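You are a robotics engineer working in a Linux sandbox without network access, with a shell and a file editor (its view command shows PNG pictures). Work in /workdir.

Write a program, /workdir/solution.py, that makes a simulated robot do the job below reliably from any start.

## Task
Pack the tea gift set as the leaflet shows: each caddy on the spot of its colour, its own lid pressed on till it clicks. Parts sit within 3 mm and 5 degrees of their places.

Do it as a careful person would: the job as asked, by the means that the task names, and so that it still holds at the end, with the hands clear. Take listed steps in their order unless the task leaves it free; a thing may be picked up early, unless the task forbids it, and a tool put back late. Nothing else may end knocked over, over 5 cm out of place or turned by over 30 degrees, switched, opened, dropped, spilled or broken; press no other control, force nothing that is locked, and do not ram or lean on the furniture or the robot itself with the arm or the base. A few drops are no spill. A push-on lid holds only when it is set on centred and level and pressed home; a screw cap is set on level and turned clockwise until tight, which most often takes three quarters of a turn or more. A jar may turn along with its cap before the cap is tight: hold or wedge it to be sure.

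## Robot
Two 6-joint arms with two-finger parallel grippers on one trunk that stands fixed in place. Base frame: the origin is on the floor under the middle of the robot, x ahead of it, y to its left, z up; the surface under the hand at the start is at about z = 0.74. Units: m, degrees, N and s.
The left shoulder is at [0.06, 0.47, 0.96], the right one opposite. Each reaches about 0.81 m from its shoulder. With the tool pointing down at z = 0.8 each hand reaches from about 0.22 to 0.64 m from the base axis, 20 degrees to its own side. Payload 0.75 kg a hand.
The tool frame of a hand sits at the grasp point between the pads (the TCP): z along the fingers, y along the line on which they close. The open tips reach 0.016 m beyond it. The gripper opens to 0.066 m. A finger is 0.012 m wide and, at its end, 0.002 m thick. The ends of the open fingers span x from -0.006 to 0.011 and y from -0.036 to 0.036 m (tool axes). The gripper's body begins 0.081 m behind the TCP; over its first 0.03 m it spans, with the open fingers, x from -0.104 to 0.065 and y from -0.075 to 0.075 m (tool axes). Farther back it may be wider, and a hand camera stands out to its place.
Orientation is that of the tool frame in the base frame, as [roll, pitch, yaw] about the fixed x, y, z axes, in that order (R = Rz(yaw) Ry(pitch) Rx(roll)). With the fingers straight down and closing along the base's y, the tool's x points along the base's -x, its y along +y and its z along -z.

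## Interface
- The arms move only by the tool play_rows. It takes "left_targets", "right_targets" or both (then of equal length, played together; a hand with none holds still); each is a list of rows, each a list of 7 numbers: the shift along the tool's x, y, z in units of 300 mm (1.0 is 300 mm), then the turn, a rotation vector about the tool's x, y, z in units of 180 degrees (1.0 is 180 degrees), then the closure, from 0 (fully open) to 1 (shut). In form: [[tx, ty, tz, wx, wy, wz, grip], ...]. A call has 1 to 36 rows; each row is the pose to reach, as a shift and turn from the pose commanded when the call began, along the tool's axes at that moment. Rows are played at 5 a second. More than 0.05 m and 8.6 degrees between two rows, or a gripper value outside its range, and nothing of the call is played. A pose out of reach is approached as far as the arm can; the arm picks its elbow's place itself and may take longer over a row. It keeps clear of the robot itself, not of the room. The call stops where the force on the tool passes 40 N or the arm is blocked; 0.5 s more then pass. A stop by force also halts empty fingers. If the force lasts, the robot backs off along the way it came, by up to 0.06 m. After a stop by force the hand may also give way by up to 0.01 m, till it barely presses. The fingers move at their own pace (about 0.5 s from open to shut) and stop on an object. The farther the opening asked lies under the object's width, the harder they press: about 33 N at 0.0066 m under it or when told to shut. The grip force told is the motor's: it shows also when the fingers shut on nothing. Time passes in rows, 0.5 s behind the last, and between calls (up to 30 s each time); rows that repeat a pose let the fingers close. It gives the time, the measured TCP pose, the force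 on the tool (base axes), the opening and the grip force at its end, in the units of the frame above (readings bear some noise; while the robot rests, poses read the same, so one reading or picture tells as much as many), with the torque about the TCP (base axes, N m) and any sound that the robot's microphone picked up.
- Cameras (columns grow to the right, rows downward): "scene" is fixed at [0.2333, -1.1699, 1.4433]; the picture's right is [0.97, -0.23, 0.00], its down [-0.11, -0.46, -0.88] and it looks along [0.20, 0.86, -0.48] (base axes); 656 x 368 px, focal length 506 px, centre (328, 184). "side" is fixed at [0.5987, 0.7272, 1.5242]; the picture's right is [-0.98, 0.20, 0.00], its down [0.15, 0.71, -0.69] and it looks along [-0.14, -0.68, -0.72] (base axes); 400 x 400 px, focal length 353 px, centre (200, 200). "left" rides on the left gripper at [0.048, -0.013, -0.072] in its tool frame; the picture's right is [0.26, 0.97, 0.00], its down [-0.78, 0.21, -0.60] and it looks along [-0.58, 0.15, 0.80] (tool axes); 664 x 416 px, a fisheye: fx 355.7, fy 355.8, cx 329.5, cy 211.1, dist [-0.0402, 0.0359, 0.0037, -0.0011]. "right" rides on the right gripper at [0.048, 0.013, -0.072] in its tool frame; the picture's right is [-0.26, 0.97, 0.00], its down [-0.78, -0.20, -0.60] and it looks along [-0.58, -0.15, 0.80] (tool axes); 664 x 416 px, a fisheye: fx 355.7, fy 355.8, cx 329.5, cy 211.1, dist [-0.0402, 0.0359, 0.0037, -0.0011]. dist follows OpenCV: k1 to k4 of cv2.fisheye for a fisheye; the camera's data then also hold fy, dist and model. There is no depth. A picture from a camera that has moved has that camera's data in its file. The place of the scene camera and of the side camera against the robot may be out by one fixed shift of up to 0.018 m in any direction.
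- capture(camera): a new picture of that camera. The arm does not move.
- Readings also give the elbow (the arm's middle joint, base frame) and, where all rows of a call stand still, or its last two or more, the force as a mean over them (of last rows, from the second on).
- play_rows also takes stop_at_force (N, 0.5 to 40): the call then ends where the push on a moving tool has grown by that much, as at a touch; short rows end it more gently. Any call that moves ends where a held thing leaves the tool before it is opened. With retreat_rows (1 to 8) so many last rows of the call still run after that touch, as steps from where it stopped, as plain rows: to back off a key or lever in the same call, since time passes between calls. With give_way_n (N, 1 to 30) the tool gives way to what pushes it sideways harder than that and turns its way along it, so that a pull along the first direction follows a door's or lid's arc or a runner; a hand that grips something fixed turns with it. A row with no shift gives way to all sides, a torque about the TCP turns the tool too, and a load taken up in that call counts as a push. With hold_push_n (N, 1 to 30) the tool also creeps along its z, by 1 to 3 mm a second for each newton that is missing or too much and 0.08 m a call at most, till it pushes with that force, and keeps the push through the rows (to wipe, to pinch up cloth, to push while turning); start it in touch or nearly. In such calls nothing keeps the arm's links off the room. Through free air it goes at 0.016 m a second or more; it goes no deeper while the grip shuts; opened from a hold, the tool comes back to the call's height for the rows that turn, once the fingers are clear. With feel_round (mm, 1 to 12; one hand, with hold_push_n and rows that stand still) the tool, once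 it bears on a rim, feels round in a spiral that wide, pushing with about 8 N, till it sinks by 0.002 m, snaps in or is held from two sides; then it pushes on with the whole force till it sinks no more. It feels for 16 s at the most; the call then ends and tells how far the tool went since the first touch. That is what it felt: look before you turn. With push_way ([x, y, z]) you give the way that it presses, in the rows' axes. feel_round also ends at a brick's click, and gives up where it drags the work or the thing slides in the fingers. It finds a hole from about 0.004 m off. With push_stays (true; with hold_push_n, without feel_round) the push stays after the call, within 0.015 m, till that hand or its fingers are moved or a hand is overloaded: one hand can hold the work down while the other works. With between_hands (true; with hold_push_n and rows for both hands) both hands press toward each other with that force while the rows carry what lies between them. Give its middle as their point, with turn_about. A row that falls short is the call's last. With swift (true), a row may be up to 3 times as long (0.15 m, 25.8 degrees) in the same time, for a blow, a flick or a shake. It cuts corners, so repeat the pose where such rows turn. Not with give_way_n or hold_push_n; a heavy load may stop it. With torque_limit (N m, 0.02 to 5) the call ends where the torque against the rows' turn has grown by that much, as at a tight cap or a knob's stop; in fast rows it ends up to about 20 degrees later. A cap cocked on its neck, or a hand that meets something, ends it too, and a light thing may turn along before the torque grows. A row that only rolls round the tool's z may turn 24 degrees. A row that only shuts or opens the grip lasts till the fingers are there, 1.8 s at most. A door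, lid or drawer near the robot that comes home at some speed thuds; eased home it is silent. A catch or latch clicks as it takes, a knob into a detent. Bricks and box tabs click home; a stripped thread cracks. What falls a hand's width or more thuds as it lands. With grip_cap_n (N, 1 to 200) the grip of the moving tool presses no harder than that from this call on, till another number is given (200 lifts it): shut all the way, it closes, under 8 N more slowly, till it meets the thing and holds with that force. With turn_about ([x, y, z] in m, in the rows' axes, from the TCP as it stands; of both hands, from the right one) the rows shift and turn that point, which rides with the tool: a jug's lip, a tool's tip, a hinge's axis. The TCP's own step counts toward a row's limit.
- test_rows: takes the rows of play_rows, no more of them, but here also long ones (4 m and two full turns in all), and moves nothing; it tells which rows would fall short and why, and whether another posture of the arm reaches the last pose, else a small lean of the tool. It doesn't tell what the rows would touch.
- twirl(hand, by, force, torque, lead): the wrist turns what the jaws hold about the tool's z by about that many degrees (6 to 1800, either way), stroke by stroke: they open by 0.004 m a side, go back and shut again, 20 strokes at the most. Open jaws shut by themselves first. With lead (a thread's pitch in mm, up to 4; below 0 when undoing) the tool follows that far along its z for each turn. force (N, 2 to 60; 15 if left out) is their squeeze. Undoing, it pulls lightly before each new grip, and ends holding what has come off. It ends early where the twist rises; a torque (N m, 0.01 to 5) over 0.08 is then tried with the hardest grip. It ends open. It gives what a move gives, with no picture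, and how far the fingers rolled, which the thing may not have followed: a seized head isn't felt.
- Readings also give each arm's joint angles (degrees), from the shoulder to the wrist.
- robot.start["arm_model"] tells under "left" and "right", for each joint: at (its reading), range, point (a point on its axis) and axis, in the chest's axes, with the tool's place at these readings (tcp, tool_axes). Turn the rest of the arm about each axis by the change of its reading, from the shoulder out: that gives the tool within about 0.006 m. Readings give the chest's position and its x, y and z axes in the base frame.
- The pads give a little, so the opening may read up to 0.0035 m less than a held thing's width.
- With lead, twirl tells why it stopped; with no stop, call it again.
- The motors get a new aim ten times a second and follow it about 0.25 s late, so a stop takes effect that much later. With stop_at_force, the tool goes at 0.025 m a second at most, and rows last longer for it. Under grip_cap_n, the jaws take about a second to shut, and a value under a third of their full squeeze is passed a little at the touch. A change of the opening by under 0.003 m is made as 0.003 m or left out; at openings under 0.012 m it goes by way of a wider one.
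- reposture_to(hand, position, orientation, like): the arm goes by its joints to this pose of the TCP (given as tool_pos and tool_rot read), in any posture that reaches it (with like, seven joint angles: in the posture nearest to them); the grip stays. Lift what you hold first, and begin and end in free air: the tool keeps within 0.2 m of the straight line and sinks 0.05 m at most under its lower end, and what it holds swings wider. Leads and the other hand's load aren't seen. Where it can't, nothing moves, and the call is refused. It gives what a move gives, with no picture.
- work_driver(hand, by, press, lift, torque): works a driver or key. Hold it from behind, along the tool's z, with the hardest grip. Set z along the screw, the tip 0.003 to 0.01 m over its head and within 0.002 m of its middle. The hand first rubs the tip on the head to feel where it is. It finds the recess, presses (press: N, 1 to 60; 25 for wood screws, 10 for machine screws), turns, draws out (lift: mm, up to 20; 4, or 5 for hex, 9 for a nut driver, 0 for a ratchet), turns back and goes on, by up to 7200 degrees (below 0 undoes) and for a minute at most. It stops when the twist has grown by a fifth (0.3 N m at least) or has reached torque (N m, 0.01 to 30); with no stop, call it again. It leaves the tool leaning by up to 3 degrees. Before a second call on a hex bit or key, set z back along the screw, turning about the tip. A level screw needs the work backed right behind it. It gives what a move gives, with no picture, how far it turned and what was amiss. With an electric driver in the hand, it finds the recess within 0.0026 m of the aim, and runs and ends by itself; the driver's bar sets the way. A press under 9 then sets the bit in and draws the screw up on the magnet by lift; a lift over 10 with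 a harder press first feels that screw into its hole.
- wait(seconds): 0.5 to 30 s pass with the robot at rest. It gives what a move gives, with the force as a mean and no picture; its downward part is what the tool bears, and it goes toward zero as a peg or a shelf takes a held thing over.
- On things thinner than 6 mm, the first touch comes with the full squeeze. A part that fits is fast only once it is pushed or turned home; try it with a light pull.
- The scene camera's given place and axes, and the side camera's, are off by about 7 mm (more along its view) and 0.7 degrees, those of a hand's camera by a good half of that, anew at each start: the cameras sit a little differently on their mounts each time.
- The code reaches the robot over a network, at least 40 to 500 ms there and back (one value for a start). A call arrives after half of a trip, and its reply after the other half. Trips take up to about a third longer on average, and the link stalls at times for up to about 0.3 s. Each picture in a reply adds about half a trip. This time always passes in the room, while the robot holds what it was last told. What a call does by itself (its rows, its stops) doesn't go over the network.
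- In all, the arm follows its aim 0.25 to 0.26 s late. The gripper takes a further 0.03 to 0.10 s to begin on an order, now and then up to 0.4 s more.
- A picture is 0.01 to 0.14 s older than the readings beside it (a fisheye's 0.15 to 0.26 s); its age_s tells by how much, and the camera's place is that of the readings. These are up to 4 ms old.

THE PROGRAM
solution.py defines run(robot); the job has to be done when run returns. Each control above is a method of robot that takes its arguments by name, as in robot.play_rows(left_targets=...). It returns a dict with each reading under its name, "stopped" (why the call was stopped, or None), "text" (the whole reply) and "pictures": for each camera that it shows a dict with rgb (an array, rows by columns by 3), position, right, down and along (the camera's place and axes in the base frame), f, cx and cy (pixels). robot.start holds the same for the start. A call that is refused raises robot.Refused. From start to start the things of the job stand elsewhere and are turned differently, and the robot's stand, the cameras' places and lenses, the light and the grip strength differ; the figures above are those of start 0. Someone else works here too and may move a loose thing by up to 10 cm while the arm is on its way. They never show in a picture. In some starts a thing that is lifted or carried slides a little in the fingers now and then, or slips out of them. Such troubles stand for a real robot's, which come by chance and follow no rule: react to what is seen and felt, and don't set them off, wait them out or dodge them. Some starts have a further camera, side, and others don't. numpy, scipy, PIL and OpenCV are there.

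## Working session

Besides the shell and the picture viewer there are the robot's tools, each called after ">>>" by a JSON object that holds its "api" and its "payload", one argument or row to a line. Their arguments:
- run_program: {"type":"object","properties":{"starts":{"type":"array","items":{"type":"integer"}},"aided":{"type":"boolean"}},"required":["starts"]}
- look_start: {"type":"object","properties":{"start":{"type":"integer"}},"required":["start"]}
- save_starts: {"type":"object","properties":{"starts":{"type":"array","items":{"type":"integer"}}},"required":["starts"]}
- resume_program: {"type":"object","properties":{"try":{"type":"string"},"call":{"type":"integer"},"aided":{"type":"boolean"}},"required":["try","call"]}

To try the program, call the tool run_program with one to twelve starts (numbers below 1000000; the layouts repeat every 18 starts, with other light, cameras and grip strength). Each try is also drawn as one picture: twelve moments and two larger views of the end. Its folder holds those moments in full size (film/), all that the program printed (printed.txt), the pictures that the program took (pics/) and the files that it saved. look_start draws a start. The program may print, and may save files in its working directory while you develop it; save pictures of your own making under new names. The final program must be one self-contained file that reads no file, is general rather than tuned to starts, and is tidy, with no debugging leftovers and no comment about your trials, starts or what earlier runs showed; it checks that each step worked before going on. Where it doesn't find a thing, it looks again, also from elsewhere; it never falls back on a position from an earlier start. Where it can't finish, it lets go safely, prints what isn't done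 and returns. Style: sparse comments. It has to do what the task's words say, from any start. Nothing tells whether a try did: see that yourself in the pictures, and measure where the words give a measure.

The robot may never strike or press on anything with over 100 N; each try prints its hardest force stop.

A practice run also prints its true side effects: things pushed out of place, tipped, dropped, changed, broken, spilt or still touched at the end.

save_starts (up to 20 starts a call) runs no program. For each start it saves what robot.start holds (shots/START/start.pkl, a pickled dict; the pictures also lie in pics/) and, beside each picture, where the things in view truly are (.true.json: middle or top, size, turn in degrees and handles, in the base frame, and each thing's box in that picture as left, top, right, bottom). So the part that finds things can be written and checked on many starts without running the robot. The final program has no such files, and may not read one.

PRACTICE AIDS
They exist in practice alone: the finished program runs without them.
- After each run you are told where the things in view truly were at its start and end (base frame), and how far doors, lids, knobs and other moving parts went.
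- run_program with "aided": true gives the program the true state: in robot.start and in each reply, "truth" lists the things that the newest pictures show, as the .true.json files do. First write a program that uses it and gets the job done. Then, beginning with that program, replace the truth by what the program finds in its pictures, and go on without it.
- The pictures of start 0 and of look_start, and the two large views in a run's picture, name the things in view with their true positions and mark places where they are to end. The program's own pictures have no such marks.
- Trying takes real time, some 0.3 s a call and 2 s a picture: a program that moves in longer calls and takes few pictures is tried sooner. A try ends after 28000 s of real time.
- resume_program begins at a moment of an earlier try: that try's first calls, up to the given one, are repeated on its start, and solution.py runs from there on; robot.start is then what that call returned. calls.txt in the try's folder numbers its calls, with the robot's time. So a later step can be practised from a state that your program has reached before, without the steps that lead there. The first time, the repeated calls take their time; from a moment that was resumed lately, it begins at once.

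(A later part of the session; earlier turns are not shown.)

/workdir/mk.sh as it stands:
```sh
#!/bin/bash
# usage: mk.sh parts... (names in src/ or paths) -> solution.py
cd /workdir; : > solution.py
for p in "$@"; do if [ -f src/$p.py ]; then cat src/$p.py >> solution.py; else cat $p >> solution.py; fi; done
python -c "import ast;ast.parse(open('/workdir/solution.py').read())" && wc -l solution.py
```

```bash
cd /workdir && cat src/k_hands.py
```

```text
# ---------------------------------------------------------------- picking and placing

def misplacement(thing, target):
    """How far a thing is from a place: across, in height at its highest end, and in degrees."""
    T = thing.world
    home = aligned(thing.kind, target.world, T)
    off = apply(T, thing.shape.middle) - apply(home, thing.shape.middle)
    size = thing.shape.high[:2]
    return norm(off[:2]), off[2] + np.abs(T[2, :2]) @ size * (not thing.kind.round), norm(gap(T, home)[3:]) / DEG


def pinched(kind, T):
    """A pose in the hand's frame after the closing fingers have centred the thing."""
    if kind in HOLDERS or kind.round and abs(T[1, 2]) > 0.9:
        across, middle = T[:3, np.abs(T[1, :3]).argmax()], kind.shape.middle
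        turn = swing(across, [0, np.sign(across[1]), 0])
        return pose(PAD + turn @ (apply(T, middle) - PAD) * [1, 0, 1], turn @ T[:3, :3]) @ pose(-middle)
    origin, axis = (T[:3, 3], T[:3, 2]) if kind.round else (apply(T, [0, 0, 0.1003]), T[:3, 0])
    grip, turn = origin + axis * (axis @ (PAD - origin)), swing(axis, axis * [1, 0, 1])
    return pose(grip * [1, 0, 1] + turn @ (T[:3, 3] - grip), turn @ T[:3, :3])


def slide_spread(kind, T, amount=1.0):
    """How a thing held at T may have slid and swung about the pads."""
    carry, stiff = carrying(T[:3, 3] - PAD), 0.4 if kind in HOLDERS else 1.5
    return amount ** 2 * carry @ spread(2, 0.3, 2, stiff, 4, stiff) @ carry.T


class Handler(Scout):
    """Picks things up and sets them down, watching them all the while."""

    def watch(self, arm, thing):
        """Looks at a loose thing; whatever has gone from its place is marked as lost."""
        self.loosen(thing, rest_spread(self, thing.kind, thing.T, 1.5 if thing.kind.round else 0.4) / 2)
        view = self.look(arm)
        if thing.share < 0.6:
            leeway = rest_spread(self, thing.kind, thing.T, 8) + thing.kind.round * spread(0, 0, 3, 7, 7, 0)
            least = 0.4 if over_tray(self.tray, thing.centre[:2]) else 0.65
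            if self.better_fit(view, thing, [thing.T], lambda _: leeway, least) is not None:
                self.loosen(thing, leeway)
                self.learn(view)
        if thing.fallen and thing.share > 0.4 and (thing.kind in HOLDERS or thing.kind.family == "lid"):
            self.tell_top(view, thing)
        for other in self.things:
            near = other.kind in self.wanted and not other.packed and norm(other.centre - view.eye) < 0.25
            other.lost |= near and other.expected > 60 and other.share < 0.15
        thing.lost = thing.share < 0.4
        must(not any(other.lost for other in self.things if other.expected or other is thing), "something has moved")

    def tell_top(self, view, thing):
        """Only its notches show which way up a fallen divider is, and only the shade in its hollow a lid."""
        scene, turned = self.scene(view), Thing(thing.kind, upturned(thing.kind, thing.T))
        if thing.kind.round:
            facing = unit(view.eye - thing.centre) @ thing.T[:3, 2]
            disc = DIRECTIONS * [0.02, 0.02, 0] + (facing > 0) * thing.kind.height * UP
            thing.doubts += facing * hollowness(view, apply(thing.T, disc), scene)
        else:
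            edges = Edges(view, turned, [turned, *(other for other in scene if other is not thing)], 3)
            thing.doubts += edges.matched() - Edges(view, thing, scene, 3).matched()
        if thing.doubts > 0 and can_rest(thing.kind, turned.T):
            thing.T, thing.doubts = turned.T, -thing.doubts
            self.reset(thing, rest_spread(self, thing.kind, thing.T, 2))
            self.learn(view)

    def pick(self, thing, hop):
        arm, hold, top_way = hop.arm, inv(thing.T) @ hop.hand, thing.T[:3, 2]
        if thing.kind in HOLDERS and self.vantage(arm, thing):
            self.watch(arm, thing)
        top = apply(thing.T, thing.shape.skin(0.05))[:, 2].max()
        depth = max(0.012, (top - apply(hop.hand, TIP)[:, 2].min() + 5 * MM) / -hop.hand[2, 2])
        far = backed(hop.hand, min(depth + 0.03, 0.075))
        far[2, 3] += max(0.0, MAT_Z + 0.07 - apply(far, TIP)[:, 2].min())
        arm.grip = closure(OPEN if thing.kind.round else hop.opening + 0.015)
        self.travel(arm, reachable(arm, far))
        self.confirm(thing, hop, hold, top_way)
        arm.grip, arm.low = closure(hop.opening), True
        must(arm.move(reachable(arm, backed(thing.T @ hold, min(depth, 0.05)))), "the approach was stopped")
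        self.confirm(thing, hop, hold, top_way)
        must(arm.settle(thing.T @ hold, 1.3 * MM, 1.5 * MM), "the approach was stopped")
        must(norm(arm.miss(thing.T @ hold)) < 4 * MM, "the fingers met something")
        if hop.grip.by_edges:
            must(arm.press(backed(thing.T @ hold, -5 * MM), 2, PAD), "the approach was stopped")
        rise = rise_for(thing.kind, over_tray(self.tray, thing.centre[:2]))
        self.grasp(arm, thing, hop.grip.width)
        must(arm.move(reachable(arm, shifted(arm.hand.T, rise * UP)), 0.012), "the lift was stopped")
        arm.low = False
        self.check_hold(arm)

    def confirm(self, thing, hop, hold, top_way):
        """Looks at the thing again and makes sure that the planned grip still suits it."""
        self.watch(hop.arm, thing)
        hand = thing.T @ hold
        room = Obstacles(self.standing(thing)).slack(hand, *hand_skin(hop.opening))
        must(hop.arm.joints(hand) is not None and room > -1 * MM and thing.T[:3, 2] @ top_way > 0,
             f"the {thing.kind.name} needs another grip")

    def grasp(self, arm, thing, width):
        arm.jaws(width - 0.008)
        must(abs(arm.width - width) < min(6 * MM, 0.8 * width), f"the fingers missed the {thing.kind.name}")
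        thing.T, thing.parent, thing.packed = pinched(thing.kind, inv(arm.hand.T) @ thing.world), arm.hand, False
        arm.held, arm.span = thing, arm.width
        self.reset(thing, slide_spread(thing.kind, thing.T, 0.4))

    def hand_over(self, giver, grips):
        """Passes the held thing to the other hand, which takes it in one of the grips."""
        thing, taker, obstacles = giver.held, giver.mate, Obstacles(self.standing())
        ways = itertools.islice(meetings(self, giver, thing, inv(thing.T), giver.width, grips), 8)
        T, grip, hold = next((way for way in ways if way_to(giver, way[0] @ inv(thing.T), obstacles)), [None] * 3)
        must(grip, f"the {thing.kind.name} can't be handed over")
        self.travel(giver, T @ inv(thing.T))
        self.loosen(thing, spread(2, 2, 2, 2, 2, 2))
        if self.vantage(taker, thing):
            self.check_hold(giver)
        taker.grip = closure(opening_for(grip.width))
        self.go(taker, backed(thing.world @ hold, 0.065))
        taker.low = True
        for back in (0.035, 0):
            self.check_hold(giver)
            must(taker.settle(backed(thing.world @ hold, back), 1.5 * MM, 1.5 * MM), "the approach was stopped")
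        self.grasp(taker, thing, grip.width)
        giver.held, giver.low, taker.low = None, True, False
        giver.jaws(opening_for(giver.width))
        self.withdraw(giver)
        self.loosen(thing, slide_spread(thing.kind, thing.T))
        self.check_hold(taker)
        return taker

    def check_hold(self, arm):
        """Sees how the thing now sits in the fingers, also with the other hand's camera if that is at hand."""
        thing, helper = arm.held, arm.mate
        must(arm.holds(), f"the {thing.kind.name} has slipped out")
        self.loosen(thing, slide_spread(thing.kind, thing.T, 0.15 if thing.kind.round else 0.3))
        for eye in [arm] * (thing.kind not in HOLDERS) + [helper] * (helper not in self.parked):
            self.follow_slide(arm, self.look(eye))
            must(thing.share > 0.25, f"the {thing.kind.name} isn't seen in the hand")

    def follow_slide(self, arm, view):
        thing = arm.held
        starts = [thing.T]
        if thing.share < 0.6:
            view.weigh()
            slides = np.array([pose(PAD + [x, 0, z], rot_y(turn)) @ pose(-PAD) @ thing.T
                               for x, z in lattice((-0.02, -0.02), (0.021, 0.021), 0.004) for turn in range(-40, 41, 4)])
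            starts.append(slides[agreement([view], thing.shape, arm.hand.T @ slides).argmax()])
        T = self.better_fit(view, thing, starts, lambda start: slide_spread(thing.kind, start, 2), 0.55)
        if T is not None:
            thing.T = T
            self.reset(thing, slide_spread(thing.kind, T, 0.5))
            self.learn(view)

    def over(self, arm, target, height):
        """The hand's pose that has its load at a height over the target."""
        thing = arm.held
        return shifted(aligned(thing.kind, target.world, thing.world), height * UP) @ inv(thing.T)

    def carry(self, arm, target, rise):
        """Brings the held thing over the target, in a stance from which it can be set down."""
        thing = arm.held
        for _ in range(3):
            obstacles = Obstacles(self.standing())
            hand = stance(arm, thing.kind, target.world, inv(thing.T), opening_for(arm.width), rise, obstacles, 1.5 * MM)[1]
            must(hand is not None, f"the {thing.kind.name} can't be set down in this grip")
            self.travel(arm, shifted(hand, rise * UP))
            if not thing.kind.round and arm.holds():
                self.vantage(arm.mate, thing)
            self.check_hold(arm)
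            hand = self.over(arm, target, 0)
            if arm.joints(hand) is not None and obstacles.slack(hand, *hand_skin(opening_for(arm.width))) > -2 * MM:
                return
        raise Trouble(f"the {thing.kind.name} keeps sliding")

    def line_up(self, arm, target, height, within):
        for slack in (1.3, 1.3, 1.5, 2):
            must(arm.settle(self.over(arm, target, height), within, 1.5 * MM), "the descent was stopped")
            self.check_hold(arm)
            if arm.miss(self.over(arm, target, height))[0] < slack * within:
                return
        raise Trouble(f"the {arm.held.kind.name} can't be lined up")

    def lowered(self, arm, target, height):
        """Like over, but keeping the fine turn of the wrist."""
        marks = arm.marks().mean(0)
        return shifted(arm.hand.T, apply(self.over(arm, target, height), marks) - apply(arm.hand.T, marks))

    def set_down(self, arm, target, within):
        """Brings the held thing to a hair over the target: once it touches, the soft arm can't steer it."""
        must(arm.settle(self.over(arm, target, 2.1 * MM), within, 1.3 * MM), "the descent was stopped")

    def slot_in(self, arm, target, above, entered):
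        thing = arm.held
        # Rubbing at the end far from the fingers, a divider would swing in them and wedge.
        side = np.sign((inv(target.world) @ arm.hand.T)[0, 3]) * (thing.kind in HOLDERS)
        nearer = Frame(pose([0.8 * MM * side, 0, 0]), target)
        entry, leeway = (nearer, 4 * MM) if thing.kind is SHORT else (target, 6 * MM)
        self.line_up(arm, entry, above, 0.9 * MM)
        must(arm.move(self.lowered(arm, entry, entered), 0.004, free=False), "the descent was stopped")
        self.jolt(0.4)
        self.check_hold(arm)
        must(misplacement(thing, target)[1] < entered + leeway, f"the {thing.kind.name} doesn't go in")
        for force in (3, 6, 12):
            hand = self.over(arm, nearer, 0)
            if arm.joints(hand) is None:
                hand = self.lowered(arm, nearer, 0)
            must(arm.press(hand, force, thing.T[:3, 3]), "the descent was stopped")
            self.jolt(0.5)
            self.check_hold(arm)
            _, up, turn = misplacement(thing, target)
            arm.rest()
            if up < 3 * MM:
                return
            must(turn < 5, f"the {thing.kind.name} has caught on something")
        raise Trouble(f"the {thing.kind.name} jams")

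    def press_on(self, arm, target):
        self.line_up(arm, target, 12.5 * MM, 0.8 * MM)
        lid, home = arm.held, self.lowered(arm, target, 0)
        arm.sounds = ""
        for force in (12, 20, 27):
            if arm.clicked() or not arm.press(home, force, lid.T[:3, 3]):
                break
        self.jolt(0.4)
        must(arm.clicked(), f"the {lid.kind.name} doesn't click")
        arm.rest()

    def place(self, arm, target, final):
        kind = arm.held.kind
        self.carry(arm, target, rise_for(kind, final))
        arm.low = True
        if final and kind.family == "lid":
            self.press_on(arm, target)
        elif kind in HOLDERS and tilt_of(target.world) < 5:
            self.slot_in(arm, target, *((0.035, 0.022) if final else (0.016, 0.005)))
        elif final and kind is COVER:
            self.slot_in(arm, target, 0.037, 0.022)
        else:
            self.line_up(arm, target, 6 * MM, 2.5 * MM)
            self.set_down(arm, target, 0.7 * MM if final else 3 * MM)

    def deliver(self, arm, target, final):
        """Brings the held thing home on the target, trying again as long as it stays in the hand."""
        for _ in range(2):
            try:
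                return self.place(arm, target, final)
            except Trouble:
                self.recover(arm)
                if not arm.held:
                    raise
        self.place(arm, target, final)

    def set_aside(self, arm):
        """Stands the held thing where there is room, or failing that lays it down as it is."""
        thing, obstacles = arm.held, Obstacles(self.standing())
        targets = resting_places(self, thing, arm)[:40]
        for k, T in enumerate(itertools.chain(targets, laid_poses(self, thing, obstacles))):
            if stance(arm, thing.kind, T, inv(thing.T), opening_for(arm.width), 0.03, obstacles)[1] is not None:
                self.deliver(arm, Frame(T), False)
                self.release(arm, Frame(T))
                thing.lost = thing.fallen = k >= len(targets)
                return
        raise Trouble(f"the {thing.kind.name} can't be put down")

    def let_go(self, arm, target):
        thing, T = arm.held, arm.held.world
        arm.jaws(opening_for(arm.width + 2 * MM))
        thing.parent, arm.held = None, None
        thing.T = aligned(thing.kind, target.world, T)
        thing.T[:2, 3] = T[:2, 3]
        self.reset(thing, self.leeway(thing, 1.5 if tilt_of(T) < 45 else 5))

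    def release(self, arm, target, within=np.inf):
        """Lets go and draws back; a thing that has come to stand off the target is shifted first."""
        thing, width, pads = arm.held, arm.width + 1 * MM, apply(inv(arm.held.T), PAD)
        self.let_go(arm, target)
        for _ in range(4 * (within < 1)):
            self.look(arm)
            if thing.share < 0.45 or misplacement(thing, target)[0] < within:
                break
            arm.settle(shifted(arm.hand.T, apply(thing.T, pads) - apply(arm.hand.T, PAD)), 3.5 * MM, 2.5 * MM)
            self.grasp(arm, thing, width)
            must(arm.settle(shifted(arm.hand.T, 3 * MM * UP), 3 * MM, 1.8 * MM), "the lift was stopped")
            self.set_down(arm, target, 0.6 * MM)
            self.let_go(arm, target)
            within += 0.2 * MM
        self.withdraw(arm)
        self.jolt(0.3)
        for eye in (arm, arm.mate):
            if eye not in self.parked:
                self.look(eye)

    def leeway(self, thing, across):
        """How far a thing may be from where it was let go; one that goes into slots may also have stuck."""
        if thing.kind.round:
            return rest_spread(self, thing.kind, thing.T, across)
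        return spread(across, across, *[1.3 * across] * 3, 1)

    def withdraw(self, arm):
        must(arm.move(reachable(arm, backed(arm.hand.T, 0.05)), 0.012), "the hand can't draw back")
        arm.low = False

    def recover(self, arm):
        """After a trouble: gives up a lost load, and gets the hand and what it holds into free air."""
        if arm.held and not arm.holds():
            thing, arm.held = arm.held, None
            thing.T, thing.parent, thing.lost, thing.fallen = thing.world, None, True, True
        if not arm.synced:
            self.jolt(3)
        if arm.low and arm.held:
            lowest = apply(arm.held.world, arm.held.shape.skin(0.05))[:, 2].min()
            rise = max(0.02, MAT_Z + FLOOR * MM + rise_for(arm.held.kind, True) - lowest)
            arm.settle(reachable(arm, shifted(arm.hand.T, rise * UP)), 6 * MM, 5 * MM)
        elif arm.low:
            arm.jaws(min(OPEN, arm.width + 0.016))
            self.withdraw(arm)
        arm.low = False
        arm.sync()

    def tidy(self):
        """Gets both hands empty and into free air."""
        for arm in self.arms:
            self.recover(arm)
            if arm.held:
                self.set_aside(arm)
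```

```bash
cd /workdir && cut -c1-220 runs/031_start4075/dev.txt | tail -n 45
```

```text
[38 100s] TROUBLE the right hand has no free way
[38 100s] FINISH MB 207 unfilled [] failures 0 lag [[[0.0, -0.0, -0.0, 0.0, -0.1, -0.0], [0.0, 0.1, 0.0, 0.0, 0.0, 0.0]], [[0.0, -0.2, -0.0, -0.0, -0.0, -0.0], [0.0, -0.0, -0.0, 0.0, 0.0, 0.0]]] tray moved [0.  0.5 0.  0
[38 100s] TROUBLE the right hand has no free way
```

```bash
cd /workdir && export OMP_NUM_THREADS=1 && cat runs/031_start4075/calls.txt | tail -n 22 | cut -c1-200; cat t57.py; cat replay.py | head -60; cat exp/log.py
```

```text
17 44.0 s capture
18 47.6 s play_rows
19 47.9 s capture
20 51.0 s play_rows
21 51.3 s capture
22 54.7 s play_rows
23 55.0 s capture
24 58.5 s play_rows
25 58.8 s capture
26 64.2 s play_rows
27 64.4 s capture
28 68.1 s play_rows
29 68.4 s capture
30 76.2 s play_rows
31 81.4 s play_rows
32 81.7 s capture
33 90.8 s play_rows
34 91.0 s capture
35 96.0 s play_rows
36 96.3 s capture
37 100.3 s play_rows
38 100.6 s capture
"""replay the survey with the current source, listing the accepted finds with share and agreement"""
from replay import *
import time
for run in sys.argv[1:]:
    if run.startswith('-'): continue
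    L=open(run+'/dev.txt').read().split('\n')
    first=next(int(l[1:].split()[0]) for l in L if ' MAT ' in l)
    print(run)
    ns=namespace(run,False)
    def say(*a):
        if a[0] in('CRASH','TROUBLE'): print('  NEW',*a)
        if a[0]=='FOUND': print('  ',*a[2:])
    ns['say']=say
    _s=ns['settle_in']; tried=[]
    def logged(world,kind,views,T,_s=_s):
        share,T2=_s(world,kind,views,T)
        tried.append((kind,T2,share,ns['agreement'](views,kind.shape,T2[None])[0]))
        return share,T2
    ns['settle_in']=logged
    _g=ns['sightings']
    def sight(world,kind,*a,_g=_g):
        tried.clear(); F=_g(world,kind,*a)
        if kind is not ns['TRAY']:
            print('  ',kind.name,' '.join(f"{'*' if any(T is f for f in F) else ''}({c[0]:.0f},{c[1]:.0f} {s:.2f} {g:.2f})" for k,T,s,g in tried for c in [ns['apply'](T,kind.shape.middle)*1e3] if '-v' in sys.argv or kind in ns['HOLDERS'] or any(T is f for f in F)))
        return F
    ns['sightings']=sight
    play(run,first,False,quiet=False,ns=ns)
"""Replays a run's calls offline. own=True uses the run's own solution.py, else the current src."""
import pickle,glob,os,sys,re,numpy as np,cv2
from dev import drawv
from mont import montage
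class End(BaseException): pass
def tag(name):
    f=sys._getframe(2); N=[]
    while f: N.append(f.f_code.co_name); f=f.f_back
    N=[n for n in N[::-1] if n in ('survey','search','pick','place','recover','inspect','watch','travel','settle','jaws','check_hold','carry','line_up','press','rest','release','withdraw','park','sync','sits','vantage','audit')]
    return (name,*N)
class Replay:
    class Refused(Exception): pass
    def __init__(s,run,upto=10**9):
        s.start,s.log=pickle.load(open(run+'/calls.pkl','rb')); s.i=0; s.upto=upto; s.own=True; s.seen=[]; s.tags=[l[2].get('tag') for l in s.log]
        s.files={}; fs=sorted(f for f in glob.glob(run+'/pics/*.png') if not os.path.basename(f).startswith('000')); fs.sort(key=lambda f:int(os.path.basename(f).split('_')[0])); k=0
        for i,(n,kw,rep) in enumerate(s.log):
            for c in rep['pictures']: s.files[i,c]=fs[k]; k+=1
    def reply(s,i):
        n,kw,rep=s.log[i]
        return {**rep,'pictures':{c:{**p,'rgb':cv2.imread(s.files[i,c])[:,:,::-1].copy()} for c,p in rep['pictures'].items()}}
    def __getattr__(s,name):
        def call(**k):
            t=tag(name)
            if s.own: s.seen.append(t)
            elif s.i<len(s.log) and s.tags[s.i]!=t:
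                same=[j for j in range(s.i-1,max(s.i-8,0),-1) if s.tags[j]==t]
                ahead=[j for j in range(s.i,min(s.i+14,len(s.log))) if s.tags[j]==t]
                if same and all(x[0]==t[0] or x[1:3]==t[1:3] for x in s.tags[same[0]:s.i]) and len({x[1:3] for x in s.tags[same[0]:s.i]})==1:
                    return s.reply(max(j for j in range(s.i) if s.log[j][0]==name))
                if not ahead: print('DIVERGED at',s.i+1,t,s.tags[s.i]); raise End
                s.i=ahead[0]
            if s.i>=min(len(s.log),s.upto): raise End
            if s.log[s.i][0]!=name: print('DIVERGED at',s.i+1,name,s.log[s.i][0]); raise End
            s.i+=1; return s.reply(s.i-1)
        return call
def namespace(run,own=True,extra=('exp/log.py',)):
    ns={'NOFILE':1}
    if own: src=open(run+'/solution.py').read()
    else: src=''.join(open(f'/workdir/src/{p}.py').read() for p in open('/workdir/mkall.sh').read().split('mk.sh')[1].split('"')[0].split())+''.join(open('/workdir/'+e).read() for e in extra)
    cwd=os.getcwd(); os.chdir(run); open('/tmp/replayed.py','w').write(src)
    exec(compile(src,'/tmp/replayed.py','exec'),ns); os.chdir(cwd)
    return ns
def play(run,upto=10**9,own=True,draw=(),quiet=True,ns=None,hook=None,scale=1.5):
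    ns=ns or namespace(run,own); R=Replay(run,upto); shots={}; box={}
    if not own:
        R.own=False
        if R.tags[0] is None:
            if not os.path.exists(run+'/tags.pkl'):
                n0=namespace(run); n0['say']=lambda *a:None; n0['print']=lambda *a:None; R0=Replay(run)
                try: n0['run'](R0)
                except End: pass
                pickle.dump(R0.seen,open(run+'/tags.pkl','wb'))
            R.tags=pickle.load(open(run+'/tags.pkl','rb')); R.log=R.log[:len(R.tags)]
    ns['POS']=R
    if quiet: ns['say']=lambda *a:None
    W=ns['World']; learn=W.learn; init=W.__init__
    def init2(self,*a): box['w']=self; init(self,*a)
    def learn2(self,view,*a,**k):
        r=learn(self,view,*a,**k); box['view']=view
        if R.i in draw: shots[R.i]=drawv(view,getattr(view,'edges',[]),scale)


# ---- dev only
import pickle, os, re, time, traceback
np.set_printoptions(precision=1, suppress=True, linewidth=200)
START = int((re.findall(r'start(\d+)', os.getcwd()) or [0])[-1])
import sys
def tag(name):
    f=sys._getframe(2); N=[]
    while f: N.append(f.f_code.co_name); f=f.f_back
    return (name,*[n for n in N[::-1] if n in ('survey','search','pick','place','recover','inspect','watch','travel','settle','jaws','check_hold','carry','line_up','press','rest','release','withdraw','park','sync','sits','vantage','audit')])
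class Rec:
    def __init__(s, r): s.r, s.start, s.log, s.truth, s.t = r, r.start, [], {}, 0
    def __getattr__(s, n):
        def call(**k):
            try: rep = getattr(s.r, n)(**k)
            except s.r.Refused as e:
                say('REFUSED', n, e); raise
            s.log.append((n, k, {**rep, 'tag': tag(n), 'pictures': {c: {a: b for a, b in p.items() if a != 'rgb'} for c, p in (rep.get('pictures') or {}).items()}}))
            s.t = rep.get('time', s.t)
            if rep.get('truth'): s.truth = rep['truth']
            if rep.get('stopped'): say('STOP', n, rep['stopped'])
            extra = [l for l in rep['text'].split('\n') if not re.match(r'\s*(time|stops so far|left[_ ]|right[_ ]|chest|picture|truth|(left|right) joints allow|$)', l)]
            if extra and n != 'capture': say('TEXT', ' | '.join(extra)[:160])
            return rep
        return call if n != 'Refused' else s.r.Refused
OUT = open('dev.txt', 'w') if 'NOFILE' not in globals() else None
def say(*a):
    line = f'[{POS.i if "POS" in globals() else len(REC.log)} {REC.t:.0f}s] ' + ' '.join(map(str, a))
    if OUT: OUT.write(line + '\n'); OUT.flush()
    else: print(line)
def mmdeg(g): return np.r_[g[:3] / MM, g[3:] / DEG].round(1)
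def wrap(cls, name, after=None, before=None):
    f = getattr(cls, name)
    def g(self, *a, **k):
        b = before(self, *a, **k) if before else None
        try: r = f(self, *a, **k)
        except Trouble as e:
            pass
            raise
        if after: after(self, b, r, *a, **k)
        return r
    setattr(cls, name, g)
def truth_gap(w, th):
    C = [t for t in REC.truth or [] if all(x in t['name'] for x in th.kind.name.split()) and ('lid' in t['name']) == (th.kind.family == 'lid')]
    if not C: return ''
    o = w.tray.T[:3, 3] + 0; true = np.array([.54 + .05 * round((o[0] - .54) / .05), -.02 + .05 * round((o[1] + .02) / .05), MAT_Z])
    c = apply(inv(w.tray.T), th.centre) + true; t = min(C, key=lambda t: norm(t['centre'] - c))
    return f"est-true {((c - t['centre']) / MM).round(1)} tilt {tilt_of(th.world):.1f}/{t['tilt']}"
def held_state(w, b, r, arm):
    th = arm.held; say(' hold', f'{th.matched}/{th.expected}', 'moved', mmdeg(gap(th.T, b)), f'w {arm.width * 1e3:.1f}', truth_gap(w, th))
def released(w, b, r, arm, target, *a):
    say(' released', f'{b.matched}/{b.expected}', 'off', mmdeg(gap(b.T, aligned(b.kind, target.world, b.T))), truth_gap(w, b))
wrap(Handler, 'pick', before=lambda w, th, hop: say('PICK', th.kind.name, hop.arm.side, f'lean {180 - tilt_of(hop.grip.T):.0f} x {hop.grip.T[0, 3] * 1e3:.0f} cost {hop.cost:.1f}', 'HANDOVER' * bool(hop.onward), f'open {hop.opening * 1e3:.0f} tilt {tilt_of(th.T):.0f}', 'final' if hop.final else f'relay {(hop.target[:3, 3] * 1e3).round()}', 'at', (th.centre * 1e3).round(), 'q', (hop.arm.joints(hop.hand) / DEG).round()))
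wrap(Handler, 'watch', before=lambda w, arm, th: th.T, after=lambda w, b, r, arm, th: say(' watch', f'{th.matched}/{th.expected}', 'moved', mmdeg(gap(th.T, b)), truth_gap(w, th)))
wrap(Handler, 'check_hold', before=lambda w, arm: arm.held.T, after=held_state)
wrap(Handler, 'release', before=lambda w, arm, *a: arm.held, after=released)
wrap(Handler, 'grasp', before=lambda w, arm, th, wd: sys._getframe(2).f_code.co_name == 'release' and say('ADJUST', th.kind.name, f'{th.matched}/{th.expected}', mmdeg(gap(th.T, aligned(th.kind, sys._getframe(2).f_locals['target'].world, th.T)))[:3], truth_gap(w, th)))
wrap(Packer, 'read_tray', after=lambda w, b, r: say('MAT', mmdeg(gap(w.mat.T, w.tray.T @ pose([-.055, 0, 0]))), w.colours, 'worst', sorted([(truth_gap(w, t), t.kind.name) for t in w.things if t.kind in w.wanted and truth_gap(w, t)], key=lambda e: -max(abs(float(x)) for x in re.findall(r'-?[\d.]+', e[0].split('[')[1].split(']')[0])))[:3]))
wrap(Packer, 'finish', before=lambda w: say('FINISH', 'MB', __import__('resource').getrusage(0).ru_maxrss // 1024, 'unfilled', [p.kind.name for p in w.unfilled()], 'failures', sum(p.failures for s in w.steps for p in s), 'lag', [((a.lag - LAG) / DEG).round(1).tolist() for a in w.arms], 'tray moved', w.tray and mmdeg(gap(w.tray.T, w.mat.T @ pose([.055, 0, 0])))))
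wrap(Packer, 'sits', after=lambda w, b, r, th, goal: say('SITS' if r else 'NOT SEATED', th.kind.name, np.array(misplacement(th, goal)) * [1e3, 1e3, 1], f'{th.matched}/{th.expected}', truth_gap(w, th)))
_must = must
def must(c, o):
    if not c: say('TROUBLE', o)
    _must(c, o)
wrap(Scout, 'discover', before=lambda w, *a, **k: (set(t for t in w.things if not t.lost), time.process_time()), after=lambda w, b, r, *a, **k: say('FOUND', [(t.kind.name[:8], *(t.centre[:2] * 1e3).round().astype(int).tolist(), round(tilt_of(t.T))) for t in w.things if t not in b[0] and not t.lost and t.kind in w.wanted], 'missing', [k.name for k in w.missing()], f'{time.process_time() - b[1]:.0f}s'))
wrap(Arm, 'settle', before=lambda a, *x, **k: len(REC.log), after=lambda a, b, r, T, *x, **k: say('  settle', len(REC.log) - b, np.array(a.miss(T)) / MM, mmdeg(gap(a.hand.T, T))[3:]))
wrap(Scout, 'vantage', after=lambda w, b, r, arm, th: say(' vantage', arm.side, th.kind.name, r, (arm.hand.T[:3, 3] * 1e3).round()))
wrap(Packer, 'audit', after=lambda w, b, r: say('AUDIT', [(p.kind.name[:7], round(misplacement(p.thing, p)[0] * 1e3, 1), f'{p.thing.matched}/{p.thing.expected}') for s in w.steps for p in s if p.thing in w.things]))
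wrap(Arm, 'press', after=lambda a, b, r, T, F, p: say('  press', F, mmdeg(gap(a.hand.T, T)), 'F', a.reply.get(a.side + '_mean force'), 'q', (a.q / DEG).round()))
wrap(Arm, 'rest', before=lambda a: a.hand.T, after=lambda a, b, r: say('  rest', mmdeg(gap(a.hand.T, b))))
wrap(Arm, 'jaws', before=lambda a, o: a.hand.T, after=lambda a, b, r, o: say('  jaws', f'{o * 1e3:.0f} -> {a.width * 1e3:.1f}', a.reply[a.side + '_finger_force'], mmdeg(gap(a.hand.T, b))))
_work = Packer.work
def work(w):
    try: _work(w)
    except Trouble: raise
    except Exception:
        say('CRASH', ' / '.join(l.strip() for l in traceback.format_exc().split('\n') if 'File' in l or l[:1] not in ' ')[-700:]); raise
Packer.work = work
_run = run
def run(robot):
    global REC
    REC = Rec(robot)
    try: _run(REC)
    except Exception:
        say('CRASH', ' / '.join(l.strip() for l in traceback.format_exc().split('\n') if 'File' in l or l[:1] not in ' ')[-700:]); print('CRASH')
    finally:
        if OUT: pickle.dump((robot.start, REC.log), open('calls.pkl', 'wb')); pickle.dump(SNAPS, open('snaps.pkl', 'wb'))
SNAPS = []
def kind_key(th):
    return next((k for k, v in globals().items() if v is th.kind), None) or next(f'{n}[{k!r}]' if n != 'HOLDERS' else f'HOLDERS[{"LONG" if k is LONG else "SHORT"}]' for n in ('CADDIES', 'CLOSED', 'LIDS', 'HOLDERS') for k, v in globals()[n].items() if v is th.kind)
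def snap(w, b, r, view):
    if not hasattr(view, 'call'): return
    held = [a.held for a in w.arms]
    SNAPS.append(dict(call=view.call, now=POS.i if 'POS' in globals() else len(REC.log), side=view.arm.side, gain=view.gain, camera=view.frame.T, hand=view.frame.parent.T, fingers=[f.T for f in view.fingers],
                      other=[f.world for f in view.arm.mate.body()], things=[(kind_key(t), t.world, t.expected, t.matched, t in held, bool(t.packed), t.lost) for t in w.surroundings + w.things]))
wrap(World, 'learn', after=snap)
wrap(World, 'view', after=lambda w, b, r, *a: setattr(r, 'call', POS.i if 'POS' in globals() else len(REC.log)))
wrap(Scout, 'follow_tray', before=lambda w, v: (w.tray.T, w.tray.matched, w.tray.expected), after=lambda w, b, r, v: w.tray.T is not b[0] and say('TRAY', b[1:], mmdeg(gap(w.tray.T, b[0]))))
```

```bash
cd /workdir && cat src/f_world.py; cat src/d_models.py
```

```text
# ---------------------------------------------------------------- what is known about the room

ARM_PRIOR = np.diag(np.square([*np.multiply([0.7, 0.5, 0.5, 2.5, 2.5, 2.5], DEG), 9 * MM, 4 * MM, 3 * MM,
                               *[0.25 * DEG] * 3, *[1.0 * MM] * 3, *[0.5 * DEG] * 3]))
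ARM_DRIFT = np.diag(np.square([*np.multiply([0.02, 0.02, 0.03, 0.06, 0.06, 0.06], DEG), *[0.12 * MM] * 3, *[0] * 9]))


class Thing(Frame):
    def __init__(self, kind, T, parent=None):
        super().__init__(T, parent, kind.shape)
        self.kind, self.origin = kind, T
        self.packed = self.lost = self.fallen = False
        self.expected = self.matched = self.doubts = 0

    @property
    def centre(self):
        return apply(self.world, self.shape.middle)

    @property
    def share(self):
        """How much of its outline the last picture bore out."""
        return self.matched / (self.expected + 5)

    def correct(self, step):
        self.T = nudged(self.T, step)


def camera_pose(picture):
    u, _, v = np.linalg.svd(np.column_stack([picture["right"], picture["down"], picture["along"]]))
    return pose(picture["position"], u @ v)


class World:
    """The things and the arms' calibrations, under one covariance that every picture narrows."""

    def __init__(self, robot):
        self.robot, self.things, self.slots, self.cov = robot, [], {}, np.zeros((0, 0))
        self.tray = self.mat = None
        self.surroundings = [Thing(PLATFORM, pose())]
        self.arms = [Arm(robot, "left"), Arm(robot, "right")]
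        for arm, mate in zip(self.arms, self.arms[::-1]):
            arm.mate = mate
            self.reset(arm, ARM_PRIOR)

    def reset(self, owner, cov):
        if owner not in self.slots:
            self.slots[owner] = slice(len(self.cov), len(self.cov) + len(cov))
            self.cov = np.pad(self.cov, (0, len(cov)))
        slot = self.slots[owner]
        self.cov[slot], self.cov[:, slot] = 0, 0
        self.cov[slot, slot] = cov

    def loosen(self, owner, cov):
        self.cov[self.slots[owner], self.slots[owner]] += cov

    def jolt(self, across):
        """The tray may have been pushed by so many millimetres, and what is packed in it by a little more."""
        G = np.zeros((len(self.cov), 6))
        for thing in self.things:
            if thing is self.tray or thing.packed:
                G[self.slots[thing]] = carrying(thing.T[:3, 3] - self.tray.T[:3, 3])
                self.loosen(thing, thing.kind.round * spread(0.4, 0.4, 0, 0, 0, 0))
        self.cov += G @ spread(across, across, 0, 0, 0, across / 3) @ G.T

    def add(self, kind, T, cov, beside=None):
        """A new thing; one placed beside another shares that one's doubt."""
        thing = Thing(kind, T)
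        self.things.append(thing)
        self.reset(thing, 0 * cov)
        if beside:
            self.cov[self.slots[thing]] = self.cov[self.slots[beside]]
            self.cov[:, self.slots[thing]] = self.cov[:, self.slots[beside]]
        self.loosen(thing, cov)
        return thing

    def all(self, family):
        return [thing for thing in self.things if thing.kind.family == family]

    def standing(self, *but):
        """Everything that is known to be somewhere and isn't in a hand."""
        held = [arm.held for arm in self.arms]
        return [thing for thing in self.surroundings + self.things if not (thing.lost or thing in held or thing in but)]

    def scene(self, view):
        bodies = [thing for thing in self.surroundings + self.things if not thing.lost] + view.arm.mate.body()
        return [body for body in bodies if view.shows(body)]

    def view(self, arm, picture=None):
        """A picture from the hand, with the hand where its calibration puts it."""
        picture = picture or self.robot.capture(camera=arm.side)["pictures"][arm.side]
        arm.refine(camera_pose(picture) @ inv(arm.mount))
        view = View(picture, Frame(arm.camera, arm.hand), arm.fingers(), arm.gain)
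        view.arm, view.q = arm, arm.q
        self.balance(view)
        return view

    def balance(self, view):
        """Scales the picture's colours till the large surfaces show their usual ones."""
        pixels = view.grid(14).reshape(-1, 2)
        seen = view.sample(pixels)
        if self.mat:
            material = view.cast(view.rays(pixels), self.scene(view))[1]
            plain = np.isin(material, [MATERIAL[name] for name in ("mat", "cream", "table")])
            plain &= misfit(tones(seen), material) < 25
        else:
            material, tone = np.full(len(seen), MATERIAL["mat"]), tones(seen)
            plain = (np.abs(tone[:, 1:]).max(1) < 0.2) & (seen.mean(1) > 55) & (view.rays(pixels)[:, 2] < -0.6)
        if plain.sum() > 25:
            view.gain = view.arm.gain = view.gain * np.median(USUAL[material[plain]] / np.maximum(seen[plain], 1), 0)

    def fit_camera(self, view):
        """Places the camera on the hand by the outline of the fingers."""
        fits = []
        for shift in [(0, 0, 0), *itertools.product((-4 * MM, 4 * MM), repeat=3)]:
            view.frame.T = shifted(view.arm.mount, shift)
            edges, _ = fit([view], [], dict.fromkeys(view.fingers, 40), [view.frame], spread(4, 4, 4, 0.35, 0.35, 0.35))
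            fits.append((sum(edge.matched(1) for edge in edges) - norm(shift), view.frame.T))
        view.frame.T = view.arm.camera = max(fits, key=lambda f: f[0])[1]

    def absorb(self, H, before, after, change):
        """Spreads what was learnt about the quantities H over everything that is tied to them."""
        gain = self.cov @ H.T @ np.linalg.inv(before)
        cov = self.cov - gain @ (before - after) @ gain.T
        self.cov = (cov + cov.T) / 2
        for owner, slot in self.slots.items():
            owner.correct(gain[slot] @ change)

    def anchor(self, view, thing, seen):
        """Takes in that the view shows the thing roughly at a given pose."""
        hand, H = view.frame.parent, np.zeros((6, len(self.cov)))
        H[:, self.slots[view.arm]] = -carrying(seen[:3, 3] - hand.T[:3, 3]) @ view.arm.sensitivity(view.q)
        H[:, self.slots[thing]] = np.eye(6)
        self.absorb(H, H @ self.cov @ H.T + spread(4, 4, 4, 1, 1, 1), 0, gap(seen, thing.T))
        hand.T = view.arm.true(view.q)

    def level(self, thing, z):
        """Takes in that the thing stands flat at a height."""
        H = np.zeros((3, len(self.cov)))
        H[:, self.slots[thing]] = np.eye(6)[2:5]
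        change = np.array([z - thing.T[2, 3], *rotvec(swing(thing.T[:3, 2], UP))[:2]])
        self.absorb(H, H @ self.cov @ H.T + spread(0, 0, 0.2, 0.2, 0.2, 0)[2:5, 2:5], 0, change)

    def learn(self, view):
        """Fits the hand and everything known to the view; things that don't match it are left out."""
        arm, hand = view.arm, view.frame.parent
        hand.T = arm.true(view.q)
        scene = self.scene(view)
        self.loosen(arm, ARM_DRIFT)
        for thing in self.things:
            thing.expected = thing.matched = 0
        # A divider is edge-on to the camera of the hand that holds it.
        things = [thing for thing in scene if thing in self.slots and not (thing is arm.held and thing.kind in HOLDERS)]
        while things:
            free = [hand, *things]
            start = [frame.T for frame in free]
            H = np.zeros((6 * len(free), len(self.cov)))
            H[:6, self.slots[arm]] = arm.sensitivity(view.q)
            for k, thing in enumerate(things, 1):
                H[6 * k:6 * k + 6, self.slots[thing]] = np.eye(6)
            before = H @ self.cov @ H.T
            before[:6, :6] += spread(0.15, 0.15, 0.15, 0.03, 0.03, 0.03) + 0.002 * np.diag(np.diag(before)[:6])
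            reaches = {thing: self.doubt(view, thing, before, k) for k, thing in enumerate(things, 1)}
            edges, after = fit([view], scene, reaches, free, before)
            for edge in edges:
                edge.body.expected, edge.body.matched = edge.expected, edge.matched()
            change = np.concatenate([gap(frame.T, T) for frame, T in zip(free, start)])
            for frame, T in zip(free, start):
                frame.T = T
            good = [thing for thing in things if thing.matched >= 0.3 * thing.expected or not thing.matched]
            if len(good) == len(things):
                self.absorb(H, before, after, change)
                break
            things = good
        hand.T = arm.true(view.q)
        return view

    @staticmethod
    def doubt(view, thing, cov, k):
        """How many pixels off the thing's edges may be."""
        centre, G = thing.centre, np.zeros((6, len(cov)))
        G[:, 6 * k:6 * k + 6] = np.eye(6)
        if thing is not view.arm.held:
            G[:, :6] = -carrying(centre - view.frame.parent.T[:3, 3])
        variance, size = np.diag(G @ cov @ G.T), min(thing.shape.radius, 0.15)
        error = math.sqrt(variance[:3].sum() + variance[3:].sum() * size ** 2 / 2)
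        return float(np.clip(2 * error * view.focal[0] / max(norm(centre - view.eye) - size / 2, 0.09), 4, 40))

    def better_fit(self, view, thing, starts, leeway, share, riders=()):
        """A pose near one of the starts that fits the view much better than the thing's own does, or None."""
        best, least = None, 1.2 * thing.matched + 5
        others = [body for body in self.scene(view) if body is not thing and body not in riders]
        for T in starts:
            trial = Frame(T, thing.parent, thing.shape)
            scene = [trial, *(Frame(inv(thing.T) @ rider.T, trial, rider.shape) for rider in riders), *others]
            edges = fit([view], scene, {trial: 25}, [trial], leeway(T))[0][0]
            if edges.matched() > max(least, share * edges.expected):
                best, least = trial.T, edges.matched()
        return best

# ---------------------------------------------------------------- the parts of the set

PITCH = 66
FLOOR = 8
ROW = 33


class Kind:
    """What a thing is: its family and colour, its shape in its own frame and its weight in newtons."""

    def __init__(self, family, shape, weight=0.0, colour=""):
        self.family, self.shape, self.weight, self.colour = family, shape, weight, colour
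        self.name = f"{colour} {family}".strip()
        self.round = family in ("caddy", "lid", "cup")
        self.height = shape.high[2]


def finger_shape(sign):
    shape = Shape().prism([(-1.2, 0, 16.75), (8.8, 0, 16.75), (8.8, sign * 1.65, 16.75), (-1.2, sign * 1.65, 16.75)],
                          [(-15.8, sign * 4, -25), (17.3, sign * 4, -25), (17.3, sign * 19.5, -25),
                           (-15.8, sign * 19.5, -25)], "finger")
    near = [(-16.8, 3.5, -24), (17.8, 3.5, -24), (17.8, 20, -24), (-16.8, 20, -24)]
    far = [(-24, 3.5, -75), (31, 3.5, -75), (31, 25, -75), (-24, 25, -75)]
    shape.prism(np.multiply(near, [1, sign, 1]), np.multiply(far, [1, sign, 1]), "hidden", edges=False)
    knuckle = [(20, -39), (26, -44), (30.5, -51), (31.5, -57), (28, -64), (20, -64)]
    return shape.prism([(x, sign * 3.5, z) for x, z in knuckle], [(x, sign * 25, z) for x, z in knuckle],
                       "hidden", edges=False).done(2)


def palm_shape():
    shape = Shape().box((-30, 30), (-75, 75), (-115, -78), "hidden").box((-32, 32), (-32, 32), (-230, -115), "hidden")
    camera = [(56, -66), (68, -82), (52, -94), (40, -78)]
    shape.prism([(x, -26, z) for x, z in camera], [(x, 26, z) for x, z in camera], "hidden")
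    return shape.box((-104, -45), (-26, 26), (-160, -105), "hidden").done(12)


def tray_shape(colours):
    shape = Shape().box((-75.8, 75.8), (-141.9, 141.9), (0, 7.9), "red")
    shape.box((-66.2, 66.2), (-132.2, 132.2), (7.9, FLOOR), "cream")
    profile = [(66.2, 132.2, 7.9), (70.2, 136.3, 7.9), (70.2, 136.3, 36.6), (67.6, 133.7, 39.6), (66.2, 132.2, 39.6)]
    for s in (-1, 1):
        shape.prism([(s * x, -y, z) for x, y, z in profile], [(s * x, y, z) for x, y, z in profile], "gold")
        shape.prism([(-x, s * y, z) for x, y, z in profile], [(x, s * y, z) for x, y, z in profile], "gold")
        shape.box((-5.5, 5.5), (s * 127.7, s * 132.2), (FLOOR, 39.6), "hidden", edges=False)
        for y in (-PITCH, 0, PITCH):
            shape.box((s * 61.7, s * 66.2), (y - 5.5, y + 5.5), (FLOOR, 39.6), "hidden", edges=False)
    for k, colour in enumerate(colours):
        shape.cone((FLOOR, FLOOR + 0.05), (22.5, 22.5), colour, at=(ROW, (1.5 - k) * PITCH), rims=(1,))
    return shape.done(6)


def divider_shape(length, notches, from_top):
    def plate(outline):
        shape.prism([(x, -1.5, z) for x, z in outline], [(x, 1.5, z) for x, z in outline], "red")

    shape, cuts = Shape(), [-length / 2, *(n + d for n in notches for d in (-2, 2)), length / 2]
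    for a, b in zip(cuts[::2], cuts[1::2]):
        sides = []
        for x, inward in ((a, 1), (b, -1)):
            if x in (cuts[0], cuts[-1]):
                side = [(2.2, 0), (0, 3), (0, 31.7)]
            else:
                side = [(0, 0), (0, 26), (1.8, 31.7)] if from_top else [(1.8, 0), (0, 5.7), (0, 31.7)]
            sides += [(x + inward * back, z) for back, z in side[::inward]]
        plate(sides)
    for n in notches:
        low, high = (0, 15) if from_top else (16.5, 31.7)
        plate([(n - 2, low), (n + 2, low), (n + 2, high), (n - 2, high)])
    return shape.done(2)


def holder_shape(length):
    xs = (-length / 2, length / 2)
    return Shape().box(xs, (2.7, 10), (0, 12), "holder").box(xs, (-10, -2.7), (0, 12), "holder").done(5)


def caddy_shape(colour, closed):
    shape = Shape().cone((0, 7), (23.8, 23.8), colour, rims=(0,)).cone((7, 38), (23.8, 23.8), colour + " side", rims=())
    if closed:
        return shape.cone((38, 60.5), (23.8, 23.8), colour, rims=(1,)).cone((60.5, 61.4), (23.8, 23.2), colour).done(3)
    shape.cone((38, 47.5), (23.8, 23.8), colour, rims=(1,)).cone((47.5, 55), (22, 22), "tin", rims=(0,))
    return shape.cone((55, 57.2), (22, 20.3), "tin", top="mouth", rims=(1,)).done(3)


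def lid_shape(colour):
    return Shape().cone((0, 13), (23.8, 23.8), colour).cone((13, 13.9), (23.8, 23.2), colour, rims=(1,)).done(3)


def cup_shape():
    shape = Shape().cone((0, 3), (15.9, 16.5), "china").cone((3, 13.1), (16.5, 23.1), "china", rims=(1,))
    shape.cone((13.1, 37.4), (23.1, 24.4), "china", rims=(1,)).cone((37.4, 40.5), (24.4, 24.6), "stripe", rims=(1,))
    shape.cone((40.5, 46.8), (24.6, 25), "china", top="rim", rims=(1,))
    return shape.cone((46.8, 46.85), (22, 22), "bowl", rims=(1,)).done(3)


def cover_shape():
    shape = Shape().box((-140.1, 140.1), (-74.1, 74.1), (0, 69), "red")
    for s in (-1, 1):
        shape.box((-127.3, 127.3), (s * 12, s * 61.2), (69, 69.05), "any")
    turn = (np.arange(8) + 0.5) * np.pi / 4
    u, v = 6.2 * np.cos(turn), 6.2 * np.sin(turn)
    rings = [np.column_stack([x + u * math.cos(tilt * DEG), v, z + u * math.sin(tilt * DEG)])
             for x, z, tilt in ((44.3, 69, 0), (44.3, 85.5, 0), (40, 96, 45), (29.5, 100.3, 90))]
    rings += [ring * [-1, 1, 1] for ring in rings[::-1]]
    for near, far in zip(rings, rings[1:]):
        shape.prism(near, far, "gold")
    return shape.done(6)


FINGERS = {sign: finger_shape(sign) for sign in (-1, 1)}
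PALM = palm_shape()
FOREARM = Shape().cone((-50, 340), (50, 50), "hidden").done(12)
TABLE = Kind("table", Shape().box((-205, 500), (-580, 1200), (-39, -9), "table", edges=False).done(12))
LEAFLET = Kind("leaflet", Shape().prism([(205, -330, -9), (480, -330, -9), (480, -330, 450), (350, -330, 450)],
                                        [(205, 170, -9), (480, 170, -9), (480, 170, 450), (350, 170, 450)],
                                        "any", edges=False).done(12))
PLATFORM = Kind("platform", Shape().box((-200, 175), (-700, 700), (500, 840), "any", edges=False).done(12))
UNSEEN = Kind("unseen", Shape().box((250, 900), (-800, 800), (700, 860), "any", edges=False).done(12))
MAT = Kind("mat", Shape().box((-180, 180), (-450, 450), (-9, 0), "table", "mat").done(12))
TRAY = Kind("tray", tray_shape(["spot"] * 4))
LONG = Kind("long divider", divider_shape(263, (-PITCH, 0, PITCH), True), 0.2)
SHORT = Kind("short divider", divider_shape(130.6, (0,), False), 0.1)
HOLDERS = {LONG: Kind("holder", holder_shape(160)), SHORT: Kind("holder", holder_shape(80))}
CADDIES = {colour: Kind("caddy", caddy_shape(colour, False), 0.6, colour) for colour in COLOURS}
CLOSED = {colour: Kind("caddy", caddy_shape(colour, True), 0.7, colour) for colour in COLOURS}
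LIDS = {colour: Kind("lid", lid_shape(colour), 0.1, colour) for colour in COLOURS}
CUP = Kind("cup", cup_shape(), 0.5)
COVER = Kind("cover", cover_shape(), 1.5)
```

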